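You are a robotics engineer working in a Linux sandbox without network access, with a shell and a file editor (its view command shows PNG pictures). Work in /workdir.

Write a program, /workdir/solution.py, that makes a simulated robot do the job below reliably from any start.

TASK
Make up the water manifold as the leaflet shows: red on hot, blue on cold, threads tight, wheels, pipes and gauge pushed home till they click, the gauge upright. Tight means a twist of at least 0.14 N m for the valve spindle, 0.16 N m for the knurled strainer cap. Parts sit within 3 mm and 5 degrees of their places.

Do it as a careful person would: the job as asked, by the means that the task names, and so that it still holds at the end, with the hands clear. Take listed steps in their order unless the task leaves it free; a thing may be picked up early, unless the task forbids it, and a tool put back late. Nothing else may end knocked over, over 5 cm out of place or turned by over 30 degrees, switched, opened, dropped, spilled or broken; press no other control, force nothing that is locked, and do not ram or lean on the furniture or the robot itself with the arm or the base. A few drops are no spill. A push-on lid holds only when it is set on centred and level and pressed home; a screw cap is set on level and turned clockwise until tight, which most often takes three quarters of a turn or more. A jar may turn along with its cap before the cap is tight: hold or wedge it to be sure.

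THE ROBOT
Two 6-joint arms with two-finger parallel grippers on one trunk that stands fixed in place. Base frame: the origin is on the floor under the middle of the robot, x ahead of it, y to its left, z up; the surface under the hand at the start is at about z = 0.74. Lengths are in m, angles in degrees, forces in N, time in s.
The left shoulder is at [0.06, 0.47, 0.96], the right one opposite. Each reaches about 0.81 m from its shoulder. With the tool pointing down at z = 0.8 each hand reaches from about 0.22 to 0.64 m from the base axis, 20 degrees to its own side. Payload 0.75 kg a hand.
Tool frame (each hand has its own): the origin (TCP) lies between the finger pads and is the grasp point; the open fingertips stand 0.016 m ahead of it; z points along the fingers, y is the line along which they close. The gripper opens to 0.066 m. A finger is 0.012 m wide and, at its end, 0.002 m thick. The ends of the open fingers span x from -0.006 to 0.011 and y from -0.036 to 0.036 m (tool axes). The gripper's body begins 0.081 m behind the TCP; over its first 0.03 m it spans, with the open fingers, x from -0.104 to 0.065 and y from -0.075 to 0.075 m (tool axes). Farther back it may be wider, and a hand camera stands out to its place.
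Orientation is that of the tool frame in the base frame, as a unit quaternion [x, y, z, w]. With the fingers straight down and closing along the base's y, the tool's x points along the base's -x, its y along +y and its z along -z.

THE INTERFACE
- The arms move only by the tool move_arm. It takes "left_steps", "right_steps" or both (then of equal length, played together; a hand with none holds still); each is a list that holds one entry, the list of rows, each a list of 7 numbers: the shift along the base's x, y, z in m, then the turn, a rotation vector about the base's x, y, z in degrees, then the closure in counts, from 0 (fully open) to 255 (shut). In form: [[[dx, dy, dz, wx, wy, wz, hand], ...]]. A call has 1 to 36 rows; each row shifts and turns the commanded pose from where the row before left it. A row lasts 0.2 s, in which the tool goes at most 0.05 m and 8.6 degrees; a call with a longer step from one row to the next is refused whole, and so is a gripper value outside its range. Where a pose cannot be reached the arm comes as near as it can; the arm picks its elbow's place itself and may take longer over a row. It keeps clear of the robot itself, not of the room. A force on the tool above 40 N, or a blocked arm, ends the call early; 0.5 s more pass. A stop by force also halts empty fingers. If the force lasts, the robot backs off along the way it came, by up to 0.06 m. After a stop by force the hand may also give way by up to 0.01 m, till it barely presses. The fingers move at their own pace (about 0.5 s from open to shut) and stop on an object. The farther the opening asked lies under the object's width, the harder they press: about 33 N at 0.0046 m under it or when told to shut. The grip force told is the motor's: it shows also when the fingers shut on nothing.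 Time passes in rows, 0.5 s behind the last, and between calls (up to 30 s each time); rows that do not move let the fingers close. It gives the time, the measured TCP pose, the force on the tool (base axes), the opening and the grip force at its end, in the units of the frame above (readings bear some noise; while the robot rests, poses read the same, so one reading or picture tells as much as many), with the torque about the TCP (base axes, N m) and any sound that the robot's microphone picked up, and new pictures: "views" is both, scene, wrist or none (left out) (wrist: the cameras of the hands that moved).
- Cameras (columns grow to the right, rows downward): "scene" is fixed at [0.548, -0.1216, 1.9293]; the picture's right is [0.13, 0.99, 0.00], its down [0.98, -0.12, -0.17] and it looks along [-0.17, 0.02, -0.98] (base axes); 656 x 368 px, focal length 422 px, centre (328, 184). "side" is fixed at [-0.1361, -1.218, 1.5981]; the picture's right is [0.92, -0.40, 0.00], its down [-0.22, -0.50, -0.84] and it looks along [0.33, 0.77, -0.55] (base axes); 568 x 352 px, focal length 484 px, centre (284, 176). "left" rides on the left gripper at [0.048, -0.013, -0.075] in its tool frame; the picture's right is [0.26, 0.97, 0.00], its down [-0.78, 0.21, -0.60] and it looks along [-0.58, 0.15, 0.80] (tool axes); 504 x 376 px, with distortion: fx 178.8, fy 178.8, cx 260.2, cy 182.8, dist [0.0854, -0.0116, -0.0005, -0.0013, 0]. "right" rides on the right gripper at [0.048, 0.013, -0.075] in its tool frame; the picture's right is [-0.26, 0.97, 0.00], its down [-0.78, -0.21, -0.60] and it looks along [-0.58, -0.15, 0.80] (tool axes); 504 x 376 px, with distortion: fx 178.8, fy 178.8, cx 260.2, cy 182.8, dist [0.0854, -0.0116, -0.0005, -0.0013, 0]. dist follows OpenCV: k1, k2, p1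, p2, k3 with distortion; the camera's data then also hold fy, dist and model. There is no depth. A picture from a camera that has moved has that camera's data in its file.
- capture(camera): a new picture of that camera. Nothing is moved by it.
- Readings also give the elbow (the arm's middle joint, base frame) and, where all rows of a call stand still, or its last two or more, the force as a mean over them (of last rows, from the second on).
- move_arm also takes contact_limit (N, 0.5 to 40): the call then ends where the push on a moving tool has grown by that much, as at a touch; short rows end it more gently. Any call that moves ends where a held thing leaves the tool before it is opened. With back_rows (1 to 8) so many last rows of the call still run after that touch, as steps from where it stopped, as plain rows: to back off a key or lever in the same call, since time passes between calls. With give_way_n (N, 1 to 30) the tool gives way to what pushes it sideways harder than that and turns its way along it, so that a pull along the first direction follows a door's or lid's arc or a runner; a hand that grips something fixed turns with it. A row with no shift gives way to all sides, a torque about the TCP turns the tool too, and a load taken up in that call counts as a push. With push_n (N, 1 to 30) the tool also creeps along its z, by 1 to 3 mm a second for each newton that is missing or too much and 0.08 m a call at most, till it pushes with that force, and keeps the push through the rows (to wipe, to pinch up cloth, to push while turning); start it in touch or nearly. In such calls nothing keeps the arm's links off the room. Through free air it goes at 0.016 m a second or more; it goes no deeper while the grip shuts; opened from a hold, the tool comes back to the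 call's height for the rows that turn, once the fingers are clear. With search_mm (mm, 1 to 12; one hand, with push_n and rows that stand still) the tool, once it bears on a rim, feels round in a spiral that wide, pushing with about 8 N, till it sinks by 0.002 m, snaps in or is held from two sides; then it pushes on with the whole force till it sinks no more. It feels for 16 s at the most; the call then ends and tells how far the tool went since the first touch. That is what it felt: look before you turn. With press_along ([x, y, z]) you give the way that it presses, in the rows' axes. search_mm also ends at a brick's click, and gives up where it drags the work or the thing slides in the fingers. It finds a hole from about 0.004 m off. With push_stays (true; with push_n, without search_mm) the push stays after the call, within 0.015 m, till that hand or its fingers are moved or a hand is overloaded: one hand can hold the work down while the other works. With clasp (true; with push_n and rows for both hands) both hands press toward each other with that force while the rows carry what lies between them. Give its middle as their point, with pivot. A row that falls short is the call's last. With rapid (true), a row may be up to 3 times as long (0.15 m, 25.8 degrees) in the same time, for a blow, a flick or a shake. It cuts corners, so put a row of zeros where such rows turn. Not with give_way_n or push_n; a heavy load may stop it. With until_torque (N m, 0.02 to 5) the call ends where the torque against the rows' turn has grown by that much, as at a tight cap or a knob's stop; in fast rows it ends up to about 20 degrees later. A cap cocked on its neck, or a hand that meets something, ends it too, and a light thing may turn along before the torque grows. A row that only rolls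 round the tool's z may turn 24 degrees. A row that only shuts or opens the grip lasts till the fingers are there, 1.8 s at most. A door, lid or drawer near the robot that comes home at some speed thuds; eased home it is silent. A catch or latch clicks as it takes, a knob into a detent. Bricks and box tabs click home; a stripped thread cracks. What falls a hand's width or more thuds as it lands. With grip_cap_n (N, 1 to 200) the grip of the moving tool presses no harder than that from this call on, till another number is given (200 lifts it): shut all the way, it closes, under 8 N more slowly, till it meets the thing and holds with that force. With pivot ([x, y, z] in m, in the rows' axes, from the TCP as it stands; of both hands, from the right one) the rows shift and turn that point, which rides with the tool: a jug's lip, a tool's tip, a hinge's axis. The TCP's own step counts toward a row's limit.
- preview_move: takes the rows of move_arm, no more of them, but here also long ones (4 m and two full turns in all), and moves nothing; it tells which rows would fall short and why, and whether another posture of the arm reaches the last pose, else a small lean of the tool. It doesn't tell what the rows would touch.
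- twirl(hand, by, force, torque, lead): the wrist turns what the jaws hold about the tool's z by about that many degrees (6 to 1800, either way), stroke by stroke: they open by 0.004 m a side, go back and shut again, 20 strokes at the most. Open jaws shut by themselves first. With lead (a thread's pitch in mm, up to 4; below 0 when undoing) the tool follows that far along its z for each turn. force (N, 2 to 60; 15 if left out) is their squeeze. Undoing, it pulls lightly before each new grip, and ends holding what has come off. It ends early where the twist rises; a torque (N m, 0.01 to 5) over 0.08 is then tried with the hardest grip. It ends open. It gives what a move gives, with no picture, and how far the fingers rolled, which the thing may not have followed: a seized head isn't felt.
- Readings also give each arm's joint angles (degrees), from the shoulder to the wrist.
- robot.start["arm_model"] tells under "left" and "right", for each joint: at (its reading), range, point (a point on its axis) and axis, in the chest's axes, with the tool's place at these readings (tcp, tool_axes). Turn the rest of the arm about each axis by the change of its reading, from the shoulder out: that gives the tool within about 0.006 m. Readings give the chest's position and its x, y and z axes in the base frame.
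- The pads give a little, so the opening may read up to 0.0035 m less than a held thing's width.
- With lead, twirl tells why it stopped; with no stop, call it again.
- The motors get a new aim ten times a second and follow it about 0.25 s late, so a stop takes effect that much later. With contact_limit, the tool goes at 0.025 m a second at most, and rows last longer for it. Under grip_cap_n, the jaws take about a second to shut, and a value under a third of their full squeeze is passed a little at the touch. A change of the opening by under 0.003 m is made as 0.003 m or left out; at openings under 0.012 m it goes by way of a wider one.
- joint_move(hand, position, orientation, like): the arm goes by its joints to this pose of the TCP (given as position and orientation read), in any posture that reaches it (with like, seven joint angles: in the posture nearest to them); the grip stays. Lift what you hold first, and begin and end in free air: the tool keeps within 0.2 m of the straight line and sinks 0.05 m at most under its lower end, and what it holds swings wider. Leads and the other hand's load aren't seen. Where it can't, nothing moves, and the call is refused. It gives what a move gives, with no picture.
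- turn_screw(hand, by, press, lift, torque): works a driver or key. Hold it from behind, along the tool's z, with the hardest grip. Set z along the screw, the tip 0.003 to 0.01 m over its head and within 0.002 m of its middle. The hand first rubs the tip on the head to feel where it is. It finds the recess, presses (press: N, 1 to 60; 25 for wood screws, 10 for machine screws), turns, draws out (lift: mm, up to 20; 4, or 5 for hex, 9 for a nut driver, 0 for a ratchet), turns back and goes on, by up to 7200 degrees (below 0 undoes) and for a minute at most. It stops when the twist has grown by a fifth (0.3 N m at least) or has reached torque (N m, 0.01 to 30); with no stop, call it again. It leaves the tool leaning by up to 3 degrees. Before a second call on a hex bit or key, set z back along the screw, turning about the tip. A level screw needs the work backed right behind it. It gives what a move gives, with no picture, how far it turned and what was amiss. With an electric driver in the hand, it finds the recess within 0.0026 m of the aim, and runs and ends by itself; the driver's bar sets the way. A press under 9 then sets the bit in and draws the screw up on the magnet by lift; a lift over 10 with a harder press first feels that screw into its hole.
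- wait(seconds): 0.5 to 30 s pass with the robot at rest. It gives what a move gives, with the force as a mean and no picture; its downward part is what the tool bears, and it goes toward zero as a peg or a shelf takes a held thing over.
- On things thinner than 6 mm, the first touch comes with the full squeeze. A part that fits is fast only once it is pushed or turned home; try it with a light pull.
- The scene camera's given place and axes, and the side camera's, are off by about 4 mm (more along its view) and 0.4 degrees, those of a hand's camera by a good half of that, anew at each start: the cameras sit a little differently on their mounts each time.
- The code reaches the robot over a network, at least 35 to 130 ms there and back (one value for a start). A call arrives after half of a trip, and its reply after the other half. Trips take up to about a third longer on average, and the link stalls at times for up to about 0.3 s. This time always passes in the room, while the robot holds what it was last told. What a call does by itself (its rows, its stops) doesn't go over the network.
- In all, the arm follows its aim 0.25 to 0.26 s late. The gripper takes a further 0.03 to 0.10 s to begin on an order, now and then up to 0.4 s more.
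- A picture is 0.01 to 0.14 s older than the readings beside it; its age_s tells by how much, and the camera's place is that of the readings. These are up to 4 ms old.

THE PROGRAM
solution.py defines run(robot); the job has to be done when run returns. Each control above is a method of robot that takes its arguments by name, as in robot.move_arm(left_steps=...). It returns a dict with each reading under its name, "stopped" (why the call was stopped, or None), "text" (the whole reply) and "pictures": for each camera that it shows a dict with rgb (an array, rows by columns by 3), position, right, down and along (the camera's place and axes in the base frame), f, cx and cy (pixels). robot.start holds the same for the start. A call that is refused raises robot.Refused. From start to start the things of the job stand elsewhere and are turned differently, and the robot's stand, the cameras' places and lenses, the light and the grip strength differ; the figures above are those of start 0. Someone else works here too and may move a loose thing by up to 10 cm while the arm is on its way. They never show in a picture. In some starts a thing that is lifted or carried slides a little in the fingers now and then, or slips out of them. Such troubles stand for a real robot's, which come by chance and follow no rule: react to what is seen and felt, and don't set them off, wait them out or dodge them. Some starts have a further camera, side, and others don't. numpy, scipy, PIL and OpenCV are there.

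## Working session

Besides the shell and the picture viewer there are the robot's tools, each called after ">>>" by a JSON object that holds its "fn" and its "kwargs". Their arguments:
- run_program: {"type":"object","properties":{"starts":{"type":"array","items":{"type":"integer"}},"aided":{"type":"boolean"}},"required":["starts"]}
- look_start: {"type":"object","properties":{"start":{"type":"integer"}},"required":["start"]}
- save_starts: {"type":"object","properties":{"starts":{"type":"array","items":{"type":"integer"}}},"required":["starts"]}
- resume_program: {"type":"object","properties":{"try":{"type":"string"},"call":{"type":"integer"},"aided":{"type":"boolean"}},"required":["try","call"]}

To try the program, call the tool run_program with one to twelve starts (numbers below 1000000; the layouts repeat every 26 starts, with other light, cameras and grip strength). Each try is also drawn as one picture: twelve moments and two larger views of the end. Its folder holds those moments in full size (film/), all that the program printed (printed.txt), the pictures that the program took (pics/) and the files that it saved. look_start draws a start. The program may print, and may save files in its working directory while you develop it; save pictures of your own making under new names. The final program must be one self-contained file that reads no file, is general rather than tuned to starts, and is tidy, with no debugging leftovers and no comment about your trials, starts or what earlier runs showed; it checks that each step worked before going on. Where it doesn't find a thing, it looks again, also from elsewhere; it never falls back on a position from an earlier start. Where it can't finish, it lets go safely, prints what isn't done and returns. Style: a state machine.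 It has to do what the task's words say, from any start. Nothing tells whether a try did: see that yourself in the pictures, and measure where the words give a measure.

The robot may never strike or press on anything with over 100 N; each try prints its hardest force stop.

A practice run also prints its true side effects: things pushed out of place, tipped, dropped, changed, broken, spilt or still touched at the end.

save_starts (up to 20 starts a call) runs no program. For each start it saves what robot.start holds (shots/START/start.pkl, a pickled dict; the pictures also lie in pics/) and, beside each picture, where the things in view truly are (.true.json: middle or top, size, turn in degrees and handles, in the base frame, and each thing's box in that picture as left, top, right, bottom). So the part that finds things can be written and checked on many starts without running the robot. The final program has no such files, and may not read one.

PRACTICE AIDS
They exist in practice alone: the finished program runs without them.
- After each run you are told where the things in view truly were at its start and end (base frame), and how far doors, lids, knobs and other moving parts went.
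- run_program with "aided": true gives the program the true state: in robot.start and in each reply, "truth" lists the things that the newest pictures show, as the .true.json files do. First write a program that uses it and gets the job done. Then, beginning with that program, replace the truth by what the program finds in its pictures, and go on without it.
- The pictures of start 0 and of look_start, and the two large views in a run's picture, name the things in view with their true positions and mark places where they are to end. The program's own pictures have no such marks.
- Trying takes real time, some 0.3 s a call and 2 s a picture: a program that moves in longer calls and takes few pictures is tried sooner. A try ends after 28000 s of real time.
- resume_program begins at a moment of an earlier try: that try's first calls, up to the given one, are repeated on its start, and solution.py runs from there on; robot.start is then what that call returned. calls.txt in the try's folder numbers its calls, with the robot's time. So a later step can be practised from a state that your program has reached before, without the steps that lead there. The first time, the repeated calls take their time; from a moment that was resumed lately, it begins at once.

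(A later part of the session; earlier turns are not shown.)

View /workdir/runs/052_start1055/film.png

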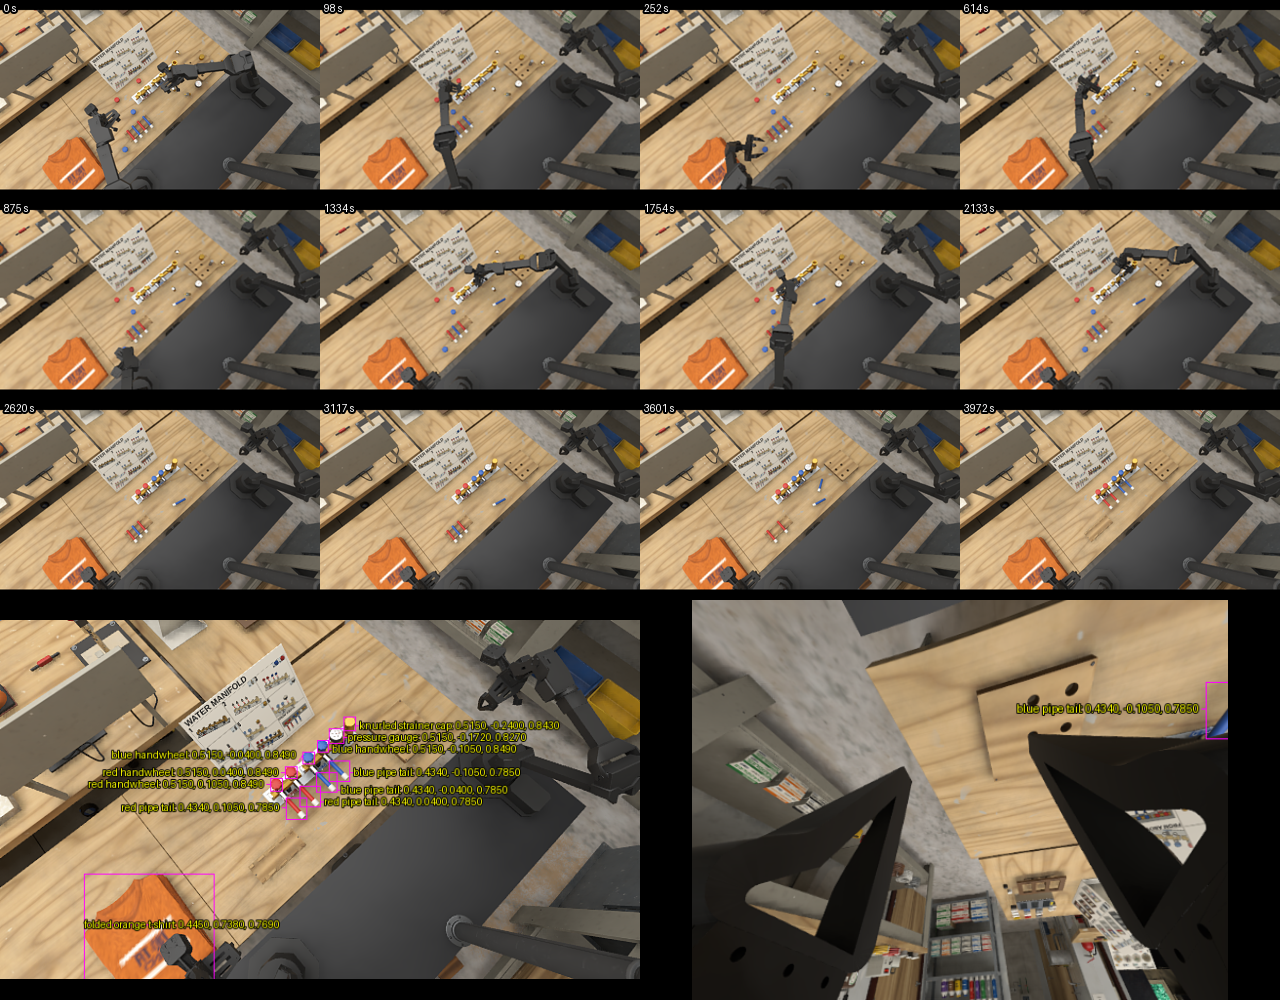

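```bash
cd /workdir; cmp solution.py /tmp/solution_v11.py && echo same; wc -l src/*.py; ls runs/052_start1055 | head -20; ls runs/052_start1055/pics | wc -l
```

```text
same
     8 src/m0_head.py
   170 src/m1_kin.py
   186 src/m2_arm.py
   197 src/m3_shape.py
   306 src/m4_vision.py
   205 src/m5_parts.py
   274 src/m6_find.py
   493 src/m7_plan.py
   204 src/m8_hands.py
   449 src/m9_states.py
  2492 total
calls.txt
film
film.png
pics
printed.txt
solution.py
1226
```

```bash
cd /workdir; cat src/m9_states.py
```

```text
# ---------------------------------------------------------------- the state machine

MOST_EFFORT, MOST_RESCUES, MOST_SHOVES = 20, 10, 30
AWKWARD = 9
COCKED = 15 * DEG
TWIST_YIELD = 0.6
NUDGES = np.array([[0, 0], [0, 0], [1.5, 0], [-1.5, 0], [0, 0], [0, 1.5], [0, -1.5], [3, 0], [-3, 0],
                   [1.5, 1.5], [-1.5, -1.5], [1.5, -1.5], [-1.5, 1.5]]) * MM
SWEEP = lattice([0.33, 0.47, 0.62], np.arange(-0.58, 0.5, 0.15), [TABLE_Z + 0.015])


class Fitter:
    """Each state is a method that does one step, checks it and gives the next state."""

    def __init__(self, robot):
        self.robot, self.hands = robot, Hands(robot)
        self.bench = self.job = self.fitting = self.plan = self.part = self.awkward = self.mouth = self.failed = None
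        self.last_place = STAGE
        self.unswept, self.wary = [], False
        self.mishaps = self.shoves = 0
        self.rescues = Counter()

    def run(self):
        state = self.set_up
        while state:
            state = self.step(state)
        undone = [job.name for job in self.bench.jobs if not job.done] if self.bench else ['the manifold was not found']
        print('Not done: ' + ', '.join(undone) if undone else 'The manifold is made up.')

    def step(self, state):
        try:
            return state()
        except (Trouble, self.robot.Refused, ValueError) as trouble:
            print(f'{state.__name__}: {trouble}')
            self.failed, self.mishaps = state, self.mishaps + 1
            return self.recover if self.mishaps < 40 else self.finish if state != self.finish else None

    # Getting to know the bench

    def set_up(self):
        hands = self.hands
        for arm in hands.arms.values():
            arm.swing(parking(arm.side))
        view = hands.overhead()
        manifold = find_manifold(view)
        if not manifold:
            raise Trouble('the manifold is not in the overhead picture')
        self.bench = hands.bench = Bench(Calibration(hands.arms, manifold))
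        self.bench.leaflet = find_leaflet(view, manifold)
        return self.calibrate

    def calibrate(self):
        hands, calibration = self.hands, self.bench.calibration
        for side in SIDES:
            postures_left = calibration_postures(side, calibration.manifold, self.bench.terrain(), 12)
            while postures_left and calibration.seen_count(side) < 7:
                hands.travel(side, postures_left.pop(0), MAX_OPENING)
                calibration.sight(hands.look())
            if calibration.seen_count(side) < 3:
                raise Trouble(f'the {side} camera does not make out the manifold')
        hands.scene_error = calibration.manifold @ calibration.first.inv()
        return self.survey

    def survey(self):
        """Takes stock from overhead."""
        hands, bench = self.hands, self.bench
        hands.park()
        view = hands.overhead()
        bench.table = bench.table or find_table(view, bench.manifold)
        bench.board = bench.board or find_board(view, bench.manifold)
        bench.note(Search(view, bench).parts(bench.wanted(), 0.15, self.fallen))
        self.unswept = sorted(SWEEP, key=lambda place: norm(place - self.last_place))
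        return self.scout

    @property
    def fallen(self):
        """A part that is not found in its usual rest may have tumbled."""
        return self.bench.missing() if self.wary else ()

    def observe(self, view):
        """Brings the loose parts up to date with what a hand's camera shows."""
        bench, search, eye = self.bench, Search(view, self.bench), view.pose.p
        found = search.parts(bench.wanted(), 0.25, self.fallen)
        for part in [part for part in bench.loose if search.plain(part)]:
            if part.sure and not any(seen.kind is part.kind and norm(seen.middle - part.middle) < 12 * MM
                                     for seen in found):
                bench.loose.remove(part)
            elif not part.sure and all(norm(eye - old) > 0.03 for old in part.looked_from):
                part.looked_from.append(eye)
        bench.note(found)

    def scout(self):
        """Looks closely at the likeliest places, then at all others, till every part is surely found."""
        bench, missing = self.bench, self.bench.missing()
        leads = [part for part in bench.loose if not part.sure
                 and len(part.looked_from) < (part.score > SURE) + 2 * (part.kind in missing)]
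        if leads:
            lead = max(leads, key=lambda part: part.score - 0.2 * len(part.looked_from))
            view = self.hands.view_of(lead.middle, 25, lead.looked_from)
            if not view:
                bench.loose.remove(lead)
        elif not self.wary:
            self.wary = True
            return self.survey if missing else self.scout
        elif missing and self.unswept:
            view = self.hands.view_of(self.unswept.pop(0), 20, [])
        else:
            bench.loose = [part for part in bench.loose if part.sure]
            bench.rack = bench.rack or [cradle_under(part) for part in bench.loose if part.kind.shape is PIPE]
            return self.choose
        if view:
            self.observe(view)
        return self.scout

    # Fetching a part

    def choose(self):
        """Takes up the leaflet's next step and plans how to fetch a part for it.

        A part that later steps would shut in is fetched first, and laid ready if it is not yet due.
        """
        bench = self.bench
        jobs = [job for step in bench.steps for job in sorted(step, key=lambda job: job.effort // 4)
                if not job.done and job.effort < MOST_EFFORT]
        job = self.job = next((job for job in jobs if not job.after or job.after.done), None)
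        if not job:
            return self.finish
        if job.pose:
            return self.inspect
        for kind, first in {later.kind: later for later in reversed(jobs) if not later.pose}.items():
            for part in bench.candidates(kind):
                if self.rescues[kind] < MOST_RESCUES and gets_shut_in(bench, part):
                    self.rescues[kind] += 1
                    if self.plan_for(first, [part]):
                        return self.close_in
        job.effort += 1
        if self.plan_for(job, bench.candidates(job.kind)):
            return self.close_in
        print(f'choose: no {job.kind.name} can be taken')
        job.effort += 3
        bench.loose = [part for part in bench.loose if part.kind is not job.kind]
        return self.survey

    def plan_for(self, job, parts):
        """Plans to fetch one of the parts for the job or, where all lie awkwardly, a pipe to shove one with."""
        bench, due = self.bench, job is self.job
        if due and job.kind is GAUGES:
            self.orient_gauge()
        self.fitting, self.awkward = self.fitting_costs(job), None
        self.plan = plan_fetch(bench, parts, self.fitting, due)
        if self.plan.cost <= AWKWARD + 6 or self.shoves >= MOST_SHOVES:
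            return self.plan
        for part in parts:
            if pick_cost(part, bench.terrain(part)) > AWKWARD:
                pipes = [pipe for kind in PIPES.values() for pipe in bench.candidates(kind) if pipe is not part]
                costs = stick_costs(bench, part)
                plan = plan_fetch(bench, pipes, costs) if min(map(np.min, costs.values())) < 40 else None
                if plan:
                    self.plan, self.fitting, self.awkward = plan, costs, part
                    break
        return self.plan

    def fitting_costs(self, job):
        terrain = self.bench.terrain()
        return {side: fitting_costs(side, job, self.bench.manifold, terrain) for side in SIDES}

    def orient_gauge(self):
        for part in self.bench.loose:
            used = []
            while part.kind is GAUGES and not is_tumbled(GAUGES, part.pose) and len(used) < 3:
                view = self.hands.view_of(part.pose.apply(Z * 45 * MM), 10, used)
                if not view:
                    break
                seen = Search(view, self.bench).refine(GAUGES, part.pose, 6 * MM, [0])
                dial = read_dial(view, seen.pose) if seen.sure else None
                if dial:
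                    part.pose = dial
                if dial or not seen.sure:
                    break

    def close_in(self):
        """Brings the hand over the chosen part and sees that it lies as planned."""
        hands, bench, plan = self.hands, self.bench, self.plan
        planned, self.last_place = plan.part, plan.part.middle
        bench.failed_grips.append(planned.pose @ plan.grasp)
        hands.travel(plan.side, plan.q, plan.opening)
        self.observe(hands.look())
        self.part = bench.lying_near(planned, 8 * MM)
        if self.part and angle_between(self.part.pose.axis, planned.pose.axis) > 12 * DEG:
            self.part = None
        bench.loose = [part for part in bench.loose if part.sure or part is self.part]
        if not self.part:
            print(f'close_in: the {planned.kind.name} is not where it was')
            return self.survey if bench.missing() else self.choose
        tool = self.as_planned(self.part.pose) @ plan.grasp
        if (bench.terrain(self.part).slack(tool, plan.opening) < LEAST_SLACK - 1.6 * MM).any():
            return self.choose
        hands.arm.go(tool.shifted(way_back(tool) * 0.025))
        return self.pick

    def as_planned(self, pose):
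        """The part's pose with the spin about its axis that the plan reckoned with."""
        planned = self.plan.part.pose
        return Pose(pose.p, shortest_turn(planned.axis, pose.axis) @ planned.R)

    def pick(self):
        hands, plan, part = self.hands, self.plan, self.part
        near = Search(hands.look(), self.bench).refine(part.kind, part.pose, 3 * MM, [0], known=True)
        seen = near.pose if near.score > 0.3 else part.pose
        pose = self.as_planned(seen)
        self.bench.loose.remove(part)
        self.bench.loose.append(Part(part.kind, seen, part.score, False))
        hands.seize(part.kind, seen if len(part.kind.spins) > 1 else pose, pose @ plan.grasp, plan.width)
        hands.rise(0.04)
        hands.check_hold()
        self.bench.loose.pop()
        self.bench.failed_grips.pop()
        if not plan.direct or not hands.held.seen:
            return self.lay
        return self.shove if self.awkward else self.insert

    def shove(self):
        """Shoves the part that lies awkwardly along the bench, with the held pipe as a stick, till it lies well."""
        hands, bench, held = self.hands, self.bench, self.hands.held
        near = [part for part in bench.loose if part.sure and part.kind is self.awkward.kind
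                and norm(part.middle - self.awkward.middle) < 0.06]
        cost, part = max(((pick_cost(part, bench.terrain(part)), part) for part in near),
                         key=lambda pair: pair[0], default=(0, None))
        plan = Choice()
        if cost > AWKWARD - 1 and self.shoves < MOST_SHOVES:
            terrain = bench.terrain(part)
            plan = plan_shove(held.arm.side, held.place, shoves(part, terrain), terrain, bench.terrain())
        self.shoves += 1
        if plan.cost >= cost:
            self.fitting = self.fitting_costs(next(job for job in bench.jobs if job.kind is held.kind and not job.pose))
            return self.lay
        hands.travel(plan.side, plan.q)
        seen = Search(hands.check_hold(), bench).refine(part.kind, part.pose, 6 * MM, [0])
        tool = held.tool_for(plan.start.shifted((seen.middle - part.middle) * (seen.score > 0.4)))
        held.arm.go(tool.shifted(Z * 0.015))
        held.arm.arrive(tool, Z, 2 * MM)
        bench.loose.remove(part)
        bench.loose.append(plan.end)
        way = [plan.move * t for t in np.linspace(0, 1, 13)[1:]] + [0.9 * plan.move + Z * h for h in (0, 0.015, 0.035)]
        held.arm.follow([tool.shifted(shift) for shift in way], gain=0)
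        self.awkward, used = plan.end, []
        while len(used) < 3 and part.kind in bench.missing():
            view = hands.view_of(plan.end.middle, 15, used)
            if not view:
                break
            self.observe(view)
        if part.kind not in bench.missing():
            bench.loose = [part for part in bench.loose if part.sure]
        return self.shove

    def lay(self):
        """Sets the held part down where it can be taken with a better grip."""
        hands, bench, held = self.hands, self.bench, self.hands.held
        kind, plan = held.kind, Choice()
        staging = Staging(kind, bench.forecast(kind), self.fitting, held.tumbled)
        for tip in (0, 8, -8, 20, -20, 40, -40, 70, -70):
            if plan.cost > (tip / 8) ** 2 + 20:
                plan = cheapest([plan, staging.plan(held.arm.side, held.place, held.width, tip)])
        if not plan:
            raise Trouble(f'there is no place to lay the {kind.name}')
        hands.travel(plan.side, plan.q)
        self.observe(hands.check_hold())
        bench.loose = [part for part in bench.loose if part.sure or part.score > SURE]
        if bench.terrain().clearance(plan.pose.apply(kind.shape.corners) + Z * 5 * MM).min() < 0:
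            raise Trouble(f'the place for the {kind.name} is taken')
        bench.loose.append(Part(kind, plan.pose, 1.0, False))
        tool = held.tool_for(plan.let_go)
        held.arm.go(tool.shifted(way_back(tool) * 0.015))
        held.arm.arrive(tool.shifted(Z * 2 * MM), Z, 2 * MM)
        held.arm.press([tool] * 2, -1.5 * Z, pad_point())
        hands.release()
        self.last_place = plan.pose.p
        return self.scout

    # Fitting it

    def insert(self):
        """Brings the held part over its seat and sets it in as deep as it goes without a thread or a click."""
        hands, bench, job, held = self.hands, self.bench, self.job, self.hands.held
        arm, kind = held.arm, job.kind
        cost, q = seating_costs(arm.side, job, bench.manifold, bench.terrain(), held.place.inv()[None])
        cost = cost[0] + spin_costs(kind)
        if not np.isfinite(cost.min()):
            return self.lay
        hands.travel(arm.side, q[0, cost.argmin()])
        for height in (12, 5):
            seat, mouth = hands.align(job)
            arm.go(mouth.shifted(seat.axis * height * MM), step=0.008)
        clicks = arm.clicks
        for nudge in NUDGES:
            hands.offer(job, nudge)
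            for harder, short in ((True, 2 * MM), (False, 4 * MM)):
                seat, self.mouth = hands.align(job)
                inside = seat.inv() @ held.pose
                depth = -inside.p[2] if norm(inside.p[:2]) < 6 * MM else 0
                job.locked = kind.fixing == 'click' and arm.clicks > clicks
                if not job.locked and angle_between(inside.axis, Z) > COCKED:
                    raise Trouble(f'the {job.name} has tipped in the fingers')
                if job.locked or depth > kind.entry - short:
                    job.pose = job.at(np.clip(depth, kind.entry - 2 * MM, kind.home), heading(inside.R[:, 0]))
                    return self.push if kind.fixing == 'click' else self.let_go
                if not harder or depth < 2 * MM:
                    break
                hands.sink(self.mouth, seat.axis, kind.entry + 1 * MM, 8, 20)
            clear = arm.tool.shifted(seat.axis * (5 * MM - inside.p[2]))
            arm.go(clear, step=0.005)
            if (clear.p - arm.tool.p) @ seat.axis > 5 * MM:
                print(f'insert: the {job.name} has caught in its seat')
                job.pose = job.at(kind.entry)
                return self.let_go
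        raise Trouble(f'the {job.name} does not go in')

    def let_go(self):
        self.hands.release()
        return self.screw if self.job.kind.fixing == 'thread' else self.inspect

    def push(self):
        """Presses the part home, till it clicks if it is one that does."""
        hands, job = self.hands, self.job
        clicks, axis = hands.arm.clicks, (self.bench.manifold @ job.seat).axis
        try:
            if not job.locked:
                hands.sink(self.mouth, axis, job.kind.home + 8 * MM, 5, 29 if job.kind.fixing else 14)
        finally:
            job.locked = job.locked or hands.arm.clicks > clicks
        if job.locked:
            job.pose = job.at(job.kind.home, heading((job.seat.inv() @ job.pose).R[:, 0]))
        return self.let_go

    def regrip(self):
        """Takes hold of a part that stands in its seat but is not home."""
        hands, bench, job = self.hands, self.bench, self.job
        part, terrain = Part(job.kind, bench.manifold @ job.pose, 1.0, True), bench.terrain(job)
        plan = plan_direct(part, terrain, dict.fromkeys(SIDES, 0))
        if not plan:
            raise Trouble(f'there is no room to take hold of the {job.name}')
        hands.travel(plan.side, plan.q, plan.opening)
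        manifold = bench.calibration.locate(hands.look(), bench.assembly()[1:])
        pose, seat = manifold @ job.pose, manifold @ job.seat
        tool = pose @ plan.grasp
        hands.arm.go(tool.shifted(way_back(tool) * 0.025))
        hands.seize(job.kind, pose, tool, plan.width)
        self.mouth = hands.arm.tool.shifted(seat.p - pose.p)
        return self.push

    def screw(self):
        """Turns the part stroke by stroke till it has resisted in two grips running."""
        hands, job, kind = self.hands, self.job, self.job.kind
        plan, centre = hands.straddle(job, (180, 120, 60))
        depth = -(job.seat.inv() @ job.pose).p[2]
        turned, resisted = 0.0, 0
        while resisted < 2 and turned < 5 * 2 * np.pi:
            angle, tight = hands.stroke(kind, plan, centre)
            hands.arm.grip(plan.opening)
            turned, resisted = turned + angle, resisted + 1 if tight else 0
            sunk = np.clip(kind.home - depth, 0, PITCH * angle / (2 * np.pi))
            depth, centre = depth + sunk, centre - Z * sunk
            job.pose = job.at(depth)
            if resisted < 2:
                hands.unwind(plan, centre, angle)
        job.locked = resisted == 2
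        hands.rise(0.045)
        return self.inspect

    def twist(self):
        """Turns the gauge in its seat till its dial stands upright."""
        hands, job = self.hands, self.job
        askew = wrap(heading(job.pose.R[:, 0]) - DIAL_UPRIGHT) / DEG
        plan, centre = hands.straddle(job, [np.clip(askew / TWIST_YIELD, -90, 90)])
        arm = hands.arm
        arm.grip(0, grip_cap_n=200)
        angles = np.linspace(0, plan.span, int(abs(plan.span) / (4 * DEG)) + 2)[1:]
        arm.press(list(stroke_tools(centre, plan.start - angles, plan.lean, plan.roll)), -3 * Z, pad_point())
        hands.release()
        return self.inspect

    def inspect(self):
        """Looks whether the part stands home in its seat."""
        hands, bench, job, kind = self.hands, self.bench, self.job, self.job.kind
        job.effort += 2
        used, pose = [], None
        while not pose and len(used) < 3:
            target = (bench.manifold @ job.pose).apply(kind.waist.centre)
            view = hands.view_of(target, 25 if kind is GAUGES else 55, used)
            if not view:
                break
            manifold = bench.calibration.locate(view, bench.assembly()[1:])
            others = [(shape, manifold @ bench.manifold.inv() @ at) for shape, at in bench.assembly(job)]
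            fit = find_seated(view, job, manifold, others)
            if fit.score > 0.48:
                pose = read_dial(view, fit.pose) if kind is GAUGES else fit.pose
        if not pose:
            print(f'inspect: the {job.name} is not in its seat')
            job.pose, job.locked = None, False
            return self.survey
        inside = (manifold @ job.seat).inv() @ pose
        depth, spin = -inside.p[2], heading(inside.R[:, 0])
        job.pose = job.at(depth, spin)
        if job.effort >= MOST_EFFORT:
            return self.choose
        if (kind.fixing and not job.locked) or depth < kind.home - 3 * MM:
            job.locked = False
            return self.screw if kind.fixing == 'thread' else self.regrip
        if kind is GAUGES and abs(wrap(spin - DIAL_UPRIGHT)) > 2.5 * DEG:
            return self.twist
        job.pose, job.done = job.at(kind.home, spin), True
        print(f'{job.name}: done')
        return self.choose

    # When a step fails, and at the end

    def recover(self):
        """Gets the hand free after a failed step and decides where to take the work up again."""
        hands, job, held = self.hands, self.job, self.hands.held
        if not self.bench:
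            return self.set_up
        if held and not job.pose:
            held.troubles += 1
            seat = self.bench.manifold @ job.seat
            inside = seat.local(held.pose.p)
            at_seat = norm(inside[:2]) < 8 * MM and inside[2] < 10 * MM
            if not held.gone and held.troubles <= (2 if at_seat else 4):
                if at_seat:
                    hands.arm.go(hands.arm.tool.shifted(seat.axis * (15 * MM - inside[2])), step=0.005)
                else:
                    hands.rise(0.02)
                return self.insert if self.failed == self.insert and held.troubles == 1 else self.lay
            if at_seat and held.kind is job.kind:
                job.pose = job.at(job.kind.entry)
        if hands.arm:
            self.last_place = hands.arm.tool.p
            hands.abandon()
        if min(map(self.bench.calibration.seen_count, SIDES)) < 3:
            return self.calibrate
        return self.inspect if job and job.pose and not job.done else self.survey

    def finish(self):
        if self.hands.held:
            self.hands.abandon()
        self.hands.park()


def run(robot):
    Fitter(robot).run()
```

```bash
cd /workdir; cat src/m6_find.py; cat runs/052_start1055/printed.txt
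```

```text
# ---------------------------------------------------------------- finding things

UNKNOWN = 0.5
SURE, NEAR, FAR = 0.45, 0.24, 0.33


def ramp(x, low, high):
    return np.clip((x - low) / (high - low), 0, 1)


def cover(view, clouds, grow=0):
    """The pixels covered by the convex bodies that these clouds of points outline."""
    mask = np.zeros(view.rgb.shape[:2], np.uint8)
    for points in clouds:
        points = points[view.pose.local(points)[:, 2] > 8 * MM]
        if len(points) > 2:
            cv2.fillConvexPoly(mask, cv2.convexHull(np.round(view.project(points)).astype(np.int32)), 1)
    return cv2.dilate(mask, disc(grow)) > 0


def clouds_of(solids, pose):
    return [pose.apply(solid.corners(4)) for solid in solids]


def bench_places(cell):
    return lattice(*(np.arange(low, high, cell) for low, high in zip(BENCH_LOW, BENCH_HIGH)), [TABLE_Z])


def tint_maps(view):
    """How much each pixel looks like each material, judged against the colour of the bench's wood."""
    red, green, blue = cv2.split(np.log(cv2.GaussianBlur(view.image, (0, 0), 0.6) + 8))
    places = bench_places(6 * MM)
    columns, rows = (np.unique(view.project(places[view.shows(places)]) // 4, axis=0).astype(int) * 4).T
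    u, v = (c - np.median(c[rows, columns]) if len(rows) else c for c in (red - green, blue - green))
    maps = {'red': ramp(u, 0.2, 0.4) * ramp(v, -0.4, -0.2), 'blue': ramp(v, 0.38, 0.55),
            'brass': ramp(-u - v, 0.05, 0.15) * ramp(-v, -0.3, -0.15)}
    maps['steel'] = ramp(0.86 * v - 0.5 * u, 0.07, 0.2) * (1 - np.maximum.reduce(list(maps.values())))
    return maps


class Search:
    """Looks for loose parts in one view: by their colours first, then by their edges."""

    def __init__(self, view, bench):
        self.view, self.bench, self.others = view, bench, bench.assembly() + view.carried
        self.edges, self.tints = edge_maps(view, 1.0), tint_maps(view)
        known = clouds_of(MANIFOLD.solids[1:], bench.manifold)
        for shape, pose in self.others[1:] + bench.leaflet + [(BRINK, bench.table.shifted(-Z * 12 * MM))]:
            known += clouds_of(shape.solids, pose)
        if view.tool:
            known += [view.tool.apply((FINGER_SKIN + Y * view.opening / 2) * [1, sign, 1]) for sign in (1, -1)]
        hidden = cover(view, known, 1)
        hidden[[0, -1]] = hidden[:, [0, -1]] = True
        self.tints['steel'][cover(view, clouds_of(MANIFOLD.solids[:1], bench.manifold), 1)] = UNKNOWN
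        for tint in self.tints.values():
            tint[hidden] = UNKNOWN

    def shares(self, kind, poses):
        return [self.view.lookup(self.tints[tint], poses.apply(points)).mean(-1) for tint, points in kind.patches]

    def colour(self, kind, poses):
        return np.prod(self.shares(kind, poses), 0) ** (1 / len(kind.patches))

    def seeds(self, kind, rest, places):
        """The few poses at these places whose colours match best, and stand out from what is around them."""
        tinted = np.maximum.reduce([self.tints[tint] for tint, _ in kind.patches])
        up = Z * kind.resting(rest, 0 * Z, 0).apply(kind.coloured).mean(0)
        places = places[self.view.lookup(cv2.dilate(tinted, disc(4)), places + up) > UNKNOWN + 0.1]
        yaws = np.radians(np.arange(0, 360 if rest[0] % 180 else 1, 10 if kind.shape is PIPE else 20))
        scores = np.array([self.colour(kind, kind.resting(rest, places, yaw)) for yaw in yaws])
        halo = raised(polygon(12, np.abs(kind.shape.corners[:, 0]).max() + 14 * MM), 0)
        around = self.view.lookup(tinted, (places + up)[:, None] + halo).mean(1)
        rank, found = (scores.max(0) > UNKNOWN + 0.03) * (scores.max(0) - 0.7 * around), []
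        while len(rank) and rank.max() > 0.2 and len(found) < (10 if kind.shape is SPINDLE else 5):
            k = rank.argmax()
            found.append(kind.resting(rest, places[k], yaws[scores[:, k].argmax()]))
            rank[np.linalg.norm(places - places[k], axis=1) < 0.02] = 0
        return found

    def refine(self, kind, pose, reach, turns, propped=False, known=False):
        """The part that matches best within that reach of the pose and at these turns from it.

        A propped part may rest on something else, at another height and tilt. A known part is told by its edges,
        even where its colours are in the shade.
        """
        view, shape, middle = self.view, kind.shape, pose.apply(kind.shape.middle)
        distance = norm(middle - view.pose.p)
        steps = np.linspace(-reach, reach, 2 * int(reach * view.focal[0] / distance) + 3)
        poses = [pose.turned(rot_z(turn * DEG), middle) for turn in turns]
        doubts = [(1.0, doubt_of([3, 3, 1.5 if shape is PIPE else 0.7], [0.7, 0.7, 6]), (2, 1.5, 1, 1))]
        doubts += [(0.85, doubt_of(6, 10), (3, 3, 2, 2, 1.5, 1, 1))] * (propped and distance < NEAR)
        found = Part(kind, pose, 0.0, False)
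        for start in likeliest(view, self.edges, shape, poses, lattice(steps, steps, [0]), self.others,
                               lambda moved: 0.5 * self.colour(kind, moved), 2 + len(poses) // 9):
            for weight, doubt, spreads in doubts:
                fit = fit_edges([view], shape, start, doubt, spreads, self.others)
                shown = min(view.shows(fit.pose.apply(points)).mean() for _, points in kind.patches)
                share = min(1.0, 0.3 + shown, fit.count / (0.6 * len(shape.edges(start.local(view.pose.p)))))
                colour = max(self.colour(kind, fit.pose), UNKNOWN * (known and fit.score > 0.55))
                score = weight * fit.score * np.sqrt(colour * share)
                if score > found.score and self.possible(fit.pose.apply(shape.corners)):
                    found = Part(kind, fit.pose, float(score), False)
        clear = distance < NEAR and view.framed(found.pose.apply(shape.corners)).mean() > 0.95
        if clear and shape is WHEEL:
            found.score *= 1 - 2.5 * self.spill(found)
        clear = clear and (not kind.socket or self.check_ends(found))
        found.sure = bool(clear and found.score > SURE and max(self.shares(kind, found.pose)) > UNKNOWN + 0.05)
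        return found

    def possible(self, corners):
        return corners[:, 2].min() > TABLE_Z - 6 * MM and MANIFOLD.depth(self.bench.manifold.local(corners)) < 5 * MM

    def spill(self, part):
        """The share of the part's surroundings that has its colour too."""
        clouds = clouds_of(part.kind.shape.solids, part.pose)
        around = cover(self.view, clouds, 5) & ~cover(self.view, clouds, 2)
        return float((self.tints[part.kind.patches[0][0]][around] > UNKNOWN).sum() / (around.sum() + 1))

    def check_ends(self, part):
        """Turns the part over if its socket is at the other end; gives whether it shows which end that is."""
        view, pose, middle = self.view, part.pose, part.kind.shape.middle
        facing = unit(pose.local(view.pose.p) - middle)[2]
        face = middle * (1 + np.sign(facing))
        hole, rim = (pose.apply(face + raised(polygon(12, r * MM), 0)) for r in part.kind.socket)
        if abs(facing) < 0.25 or not view.shows(hole, self.others).all():
            return False
        hole, rim = (view.sample(view.project(points)[None])[0].sum(1) for points in (hole, rim))
        if (hole.min() < 0.6 * np.median(rim)) != (facing < 0):
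            part.pose = pose @ Pose(2 * middle, rot_x(np.pi))
        return True

    def turns(self, kind, pose):
        if abs(pose.axis[2]) > 0.7:
            return kind.spins / DEG
        if kind.shape is PIPE:
            return [-5, 0, 5, 175, 180, 185]
        return range(-60, 61, 20) if kind is STRAINERS else range(0, 360, 20 if self.view.tool else 30)

    def plain(self, part):
        """Whether the part would show well in this view."""
        others = self.others + [(other.kind.shape, other.pose) for other in self.bench.loose
                                if other.sure and other is not part]
        points = part.pose.apply(part.kind.coloured)
        return norm(part.middle - self.view.pose.p) < NEAR and self.view.shows(points, others).mean() > 0.8

    def parts(self, kinds, least, fallen):
        """The parts of these kinds that score at least so much; those of the fallen kinds may lie any way up."""
        places, known = bench_places(4 * MM), [part for part in self.bench.loose if part.kind in kinds]
        if self.view.tool:
            places = places[np.linalg.norm(places - self.view.pose.p, axis=1) < FAR]
            known = [part for part in known if norm(part.middle - self.view.pose.p) < FAR]
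        on_table = (self.bench.table.local(places)[:, :2] > 10 * MM).all(1)
        places = self.bench.dropped(places[on_table & self.view.framed(places)])
        seeds = [(part.kind, part.pose, part.sure) for part in known]
        for kind in kinds:
            for rest in kind.rests + kind.falls if kind in fallen else kind.rests[:1]:
                seeds += [(kind, seed, False) for seed in self.seeds(kind, rest, places)]
        found = [self.refine(kind, seed, 6 * MM, self.turns(kind, seed), kind in fallen, sure)
                 for kind, seed, sure in seeds]
        kept, taken = [], np.zeros(self.view.rgb.shape[:2], bool)
        for part in sorted(found, key=lambda p: -p.score * (1.3 if p.kind.shape is PIPE else 1)
                           * (0.85 if is_tumbled(p.kind, p.pose) else 1)):
            own = cover(self.view, clouds_of(part.kind.shape.solids, part.pose))
            if part.score > least and own.any() and taken[own].mean() < 0.45:
                kept.append(part)
                taken |= own
        return kept


def find_table(view, manifold):
    """The table's corner on the near right, where its wood ends on the way out from the manifold."""
    plan = Plan(view, TABLE_Z, (0.15, BENCH_LOW[1]), (manifold.p[0] + 0.1, manifold.p[1] + 0.2), 3 * MM)
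    grey = plan.view_of(view.image.mean(2))
    other = (plan.view_of(tint_maps(view)['steel']) > 0.5) | (grey < 0.4 * np.median(grey[plan.valid]))
    corner = []
    for axis, limit in ((0, manifold.p[0] - 0.1), (1, manifold.p[1] - 0.42)):
        along = plan.points[..., axis].mean(1 - axis)
        share = (other & plan.valid).sum(1 - axis) / (plan.valid.sum(1 - axis) + 1)
        corner.append(along[(share > 0.7) & (along < limit)].max(initial=along[0]))
    return Pose([*corner, TABLE_Z])


def find_board(view, manifold):
    """The drilled board's pose from the overhead picture: its dark holes first, then its edges."""
    places = bench_places(3 * MM)
    holes = places[:, None] + np.array([s.frame.p + Z * s.z1 for s in BOARD.solids[1:]]) @ manifold.R.T
    grey = cv2.blur(cv2.cvtColor(view.rgb, cv2.COLOR_RGB2GRAY), (3, 3))
    darkness = view.lookup(1 - grey / (cv2.medianBlur(grey, 15) + 1.0), holes)
    pose = Pose(places[np.clip(darkness, 0, 0.4).sum(1).argmax()], manifold.R)
    fit = fit_edges([view], BOARD, pose, doubt_of([5, 5, 0.1], [0.1, 0.1, 2]))
    return fit.pose if fit.score > 0.2 else None


def find_leaflet(view, manifold):
    """A wedge that holds the leaflet, which stands behind the manifold and leans away from it."""
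    plan = Plan(view, TABLE_Z, (manifold.p[0] + 0.05, BENCH_LOW[1] + 0.1), (1.0, BENCH_HIGH[1]), 3 * MM)
    paper = plan.view_of(tint_maps(view)['steel']) > 0.3
    paper = cv2.morphologyEx(paper.astype(np.uint8), cv2.MORPH_OPEN, disc(2))
    paper = cv2.morphologyEx(cv2.morphologyEx(paper, cv2.MORPH_CLOSE, disc(3)), cv2.MORPH_OPEN, disc(11))
    for sheet in sorted(plan.blobs(paper > 0, 0.008), key=lambda blob: norm(blob.mean(0) - manifold.p))[:1]:
        hull = sheet[ConvexHull(sheet[:, :2]).vertices]
        sides = np.roll(hull, -1, 0) - hull
        foot = sides[np.argmax(-sides[:, 1] * (np.abs(sides[:, 0]) < 0.6 * np.abs(sides[:, 1])))]
        axes = rot_z(heading(foot) + np.pi / 2)
        hem = sheet @ axes
        hem = hem[hem[:, 0] < hem[:, 0].min() + 0.05]
        low, high = hem.min(0), hem.max(0)
        wedge = Solid(0, (high[1] - low[1]) / MM, np.array([[0., 0], [130, -265], [200, 0]]), axes=ALONG_BAR)
        return [(Shape([wedge], 500), Pose(axes @ low, axes))]
    return []


def find_held(view, kind, expected, others):
    """The fit of a part in the fingers, where it may have slid or pivoted."""
    tool, shape, maps = view.tool, kind.shape, edge_maps(view, 1.2)
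    pad = tool.apply(pad_point())
    poses = [(expected @ Pose(R=rot_z(spin))).turned(to_matrix(tool.R[:, 1] * pivot * DEG), pad)
             for spin in kind.spins for pivot in range(-30, 31, 6)]
    shifts = lattice(np.arange(-12, 13, 1.5), [0], np.arange(-12, 13, 1.5)) * MM @ tool.R.T
    starts = likeliest(view, maps, shape, poses, shifts, others,
                       lambda moved: -5 * np.linalg.norm(moved.p - expected.p, axis=1))
    doubt = doubt_of([2, 2, 2], [3, 4, 3], tool.R)
    kept = fit_edges([view], shape, expected, doubt, (3, 2, 1.5, 1, 1, 1), others)
    slid = max((fit_edges([view], shape, start, doubt, (2, 1.5, 1, 1), others) for start in starts),
               key=lambda fit: fit.score, default=kept)
    return slid if slid.score > kept.score + 0.06 else kept


def steadied(pose, gripped, shape, eye):
    """A picture tells least along its line of sight; there the part is taken to stand where it was gripped."""
    middle = pose.apply(shape.middle)
    sight, weight = unit(middle - eye), np.linalg.inv(doubt_of([0.6, 0.6, 2], 1, pose.R)[:3, :3])
    shift = sight @ weight @ (gripped.apply(shape.middle) - middle) / (sight @ weight @ sight + (1.5 * MM) ** -2)
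    return pose.shifted(sight * np.clip(shift, -2.5 * MM, 2.5 * MM))


def find_seated(view, job, manifold, others):
    """The fit of the job's part in its seat, at whatever depth it stands."""
    kind, seat = job.kind, manifold @ job.seat
    poses = [manifold @ job.pose @ Pose(R=rot_z(spin)) for spin in kind.spins]
    shifts = np.arange(-8, 8.1, 1)[:, None] * MM * seat.axis
    starts = likeliest(view, edge_maps(view, 1.0), kind.shape, poses, shifts, others, lambda moved: 0)
    doubt = doubt_of([1, 1, 3], [1.5, 1.5, 6], seat.R)
    return max((fit_edges([view], kind.shape, start, doubt, (2, 1.5, 1, 1), others) for start in starts),
               key=lambda fit: fit.score, default=Fit(None))


def dial_marks():
    """Points on the needle, and on all that is printed on the dial, in the gauge's frame."""
    rays = np.array([[np.cos(a), np.sin(a)] for a in np.radians([225, 157.5, 90, 22.5, -45])])
    needle = np.arange(2, 17)[:, None] * rays[0]
    ticks = np.vstack([r * rays for r in (17.5, 18.2, 19, 19.7, 20.4)])
    figures = np.vstack([11.7 * rays + shift for shift in polygon(4, 1.2)] + [lattice(range(-5, 6, 2), [-14])])
    return raised(needle, 45.1) * MM, raised(np.vstack([needle, ticks, figures]), 45.1) * MM


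def read_dial(view, pose):
    """The gauge's pose, spun about its axis till the print on its dial matches; None if that is not clear."""
    needle, marks = dial_marks()
    red, green, _ = cv2.split(np.log(cv2.GaussianBlur(view.image, (0, 0), 0.6) + 8))
    tries = lattice(np.arange(0, 360, 1.0), *[np.arange(-1.5, 1.6, 0.5)] * 2, [0])
    poses = pose @ Pose(tries[:, 1:] * MM, rot_z(tries[:, 0] * DEG))
    face = pose.apply(raised(np.vstack([polygon(24, r) for r in (6, 10, 14, 18)]), 45.1) * MM)
    if view.shows(face).mean() < 0.8:
        return None
    white = np.percentile(view.sample(view.project(face)[None], green), 70)
    ink, redness = np.clip(white - green, 0, 0.35), red - green
    scores = (view.sample(view.project(poses.apply(marks)), ink).mean(1)
              + 0.5 * view.sample(view.project(poses.apply(needle)), redness).mean(1))
    best = scores.argmax()
    rival = scores[np.abs(wrap(tries[:, 0] - tries[best, 0], 360)) > 15].max()
    if scores[best] - rival < 0.2 * (scores[best] - np.median(scores)):
        return None
    return Pose(pose.p, poses.R[best])
choose: no spindle can be taken
scout: no free way for the left arm
spindle 3: done
spindle 1: done
choose: no spindle can be taken
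spindle 2: done
close_in: the spindle is not where it was
choose: no spindle can be taken
close_in: the spindle is not where it was
spindle 4: done
red wheel 2: done
blue wheel 3: done
red wheel 1: done
blue wheel 4: done
strainer: done
strainer cap: done
inspect: the gauge is not in its seat
choose: no gauge can be taken
pick: the fingers did not close on the gauge as they should
choose: no gauge can be taken
choose: no gauge can be taken
choose: no gauge can be taken
red pipe 2: done
blue pipe 3: done
red pipe 1: done
choose: no blue pipe can be taken
choose: no blue pipe can be taken
blue pipe 4: done
Not done: gauge
```

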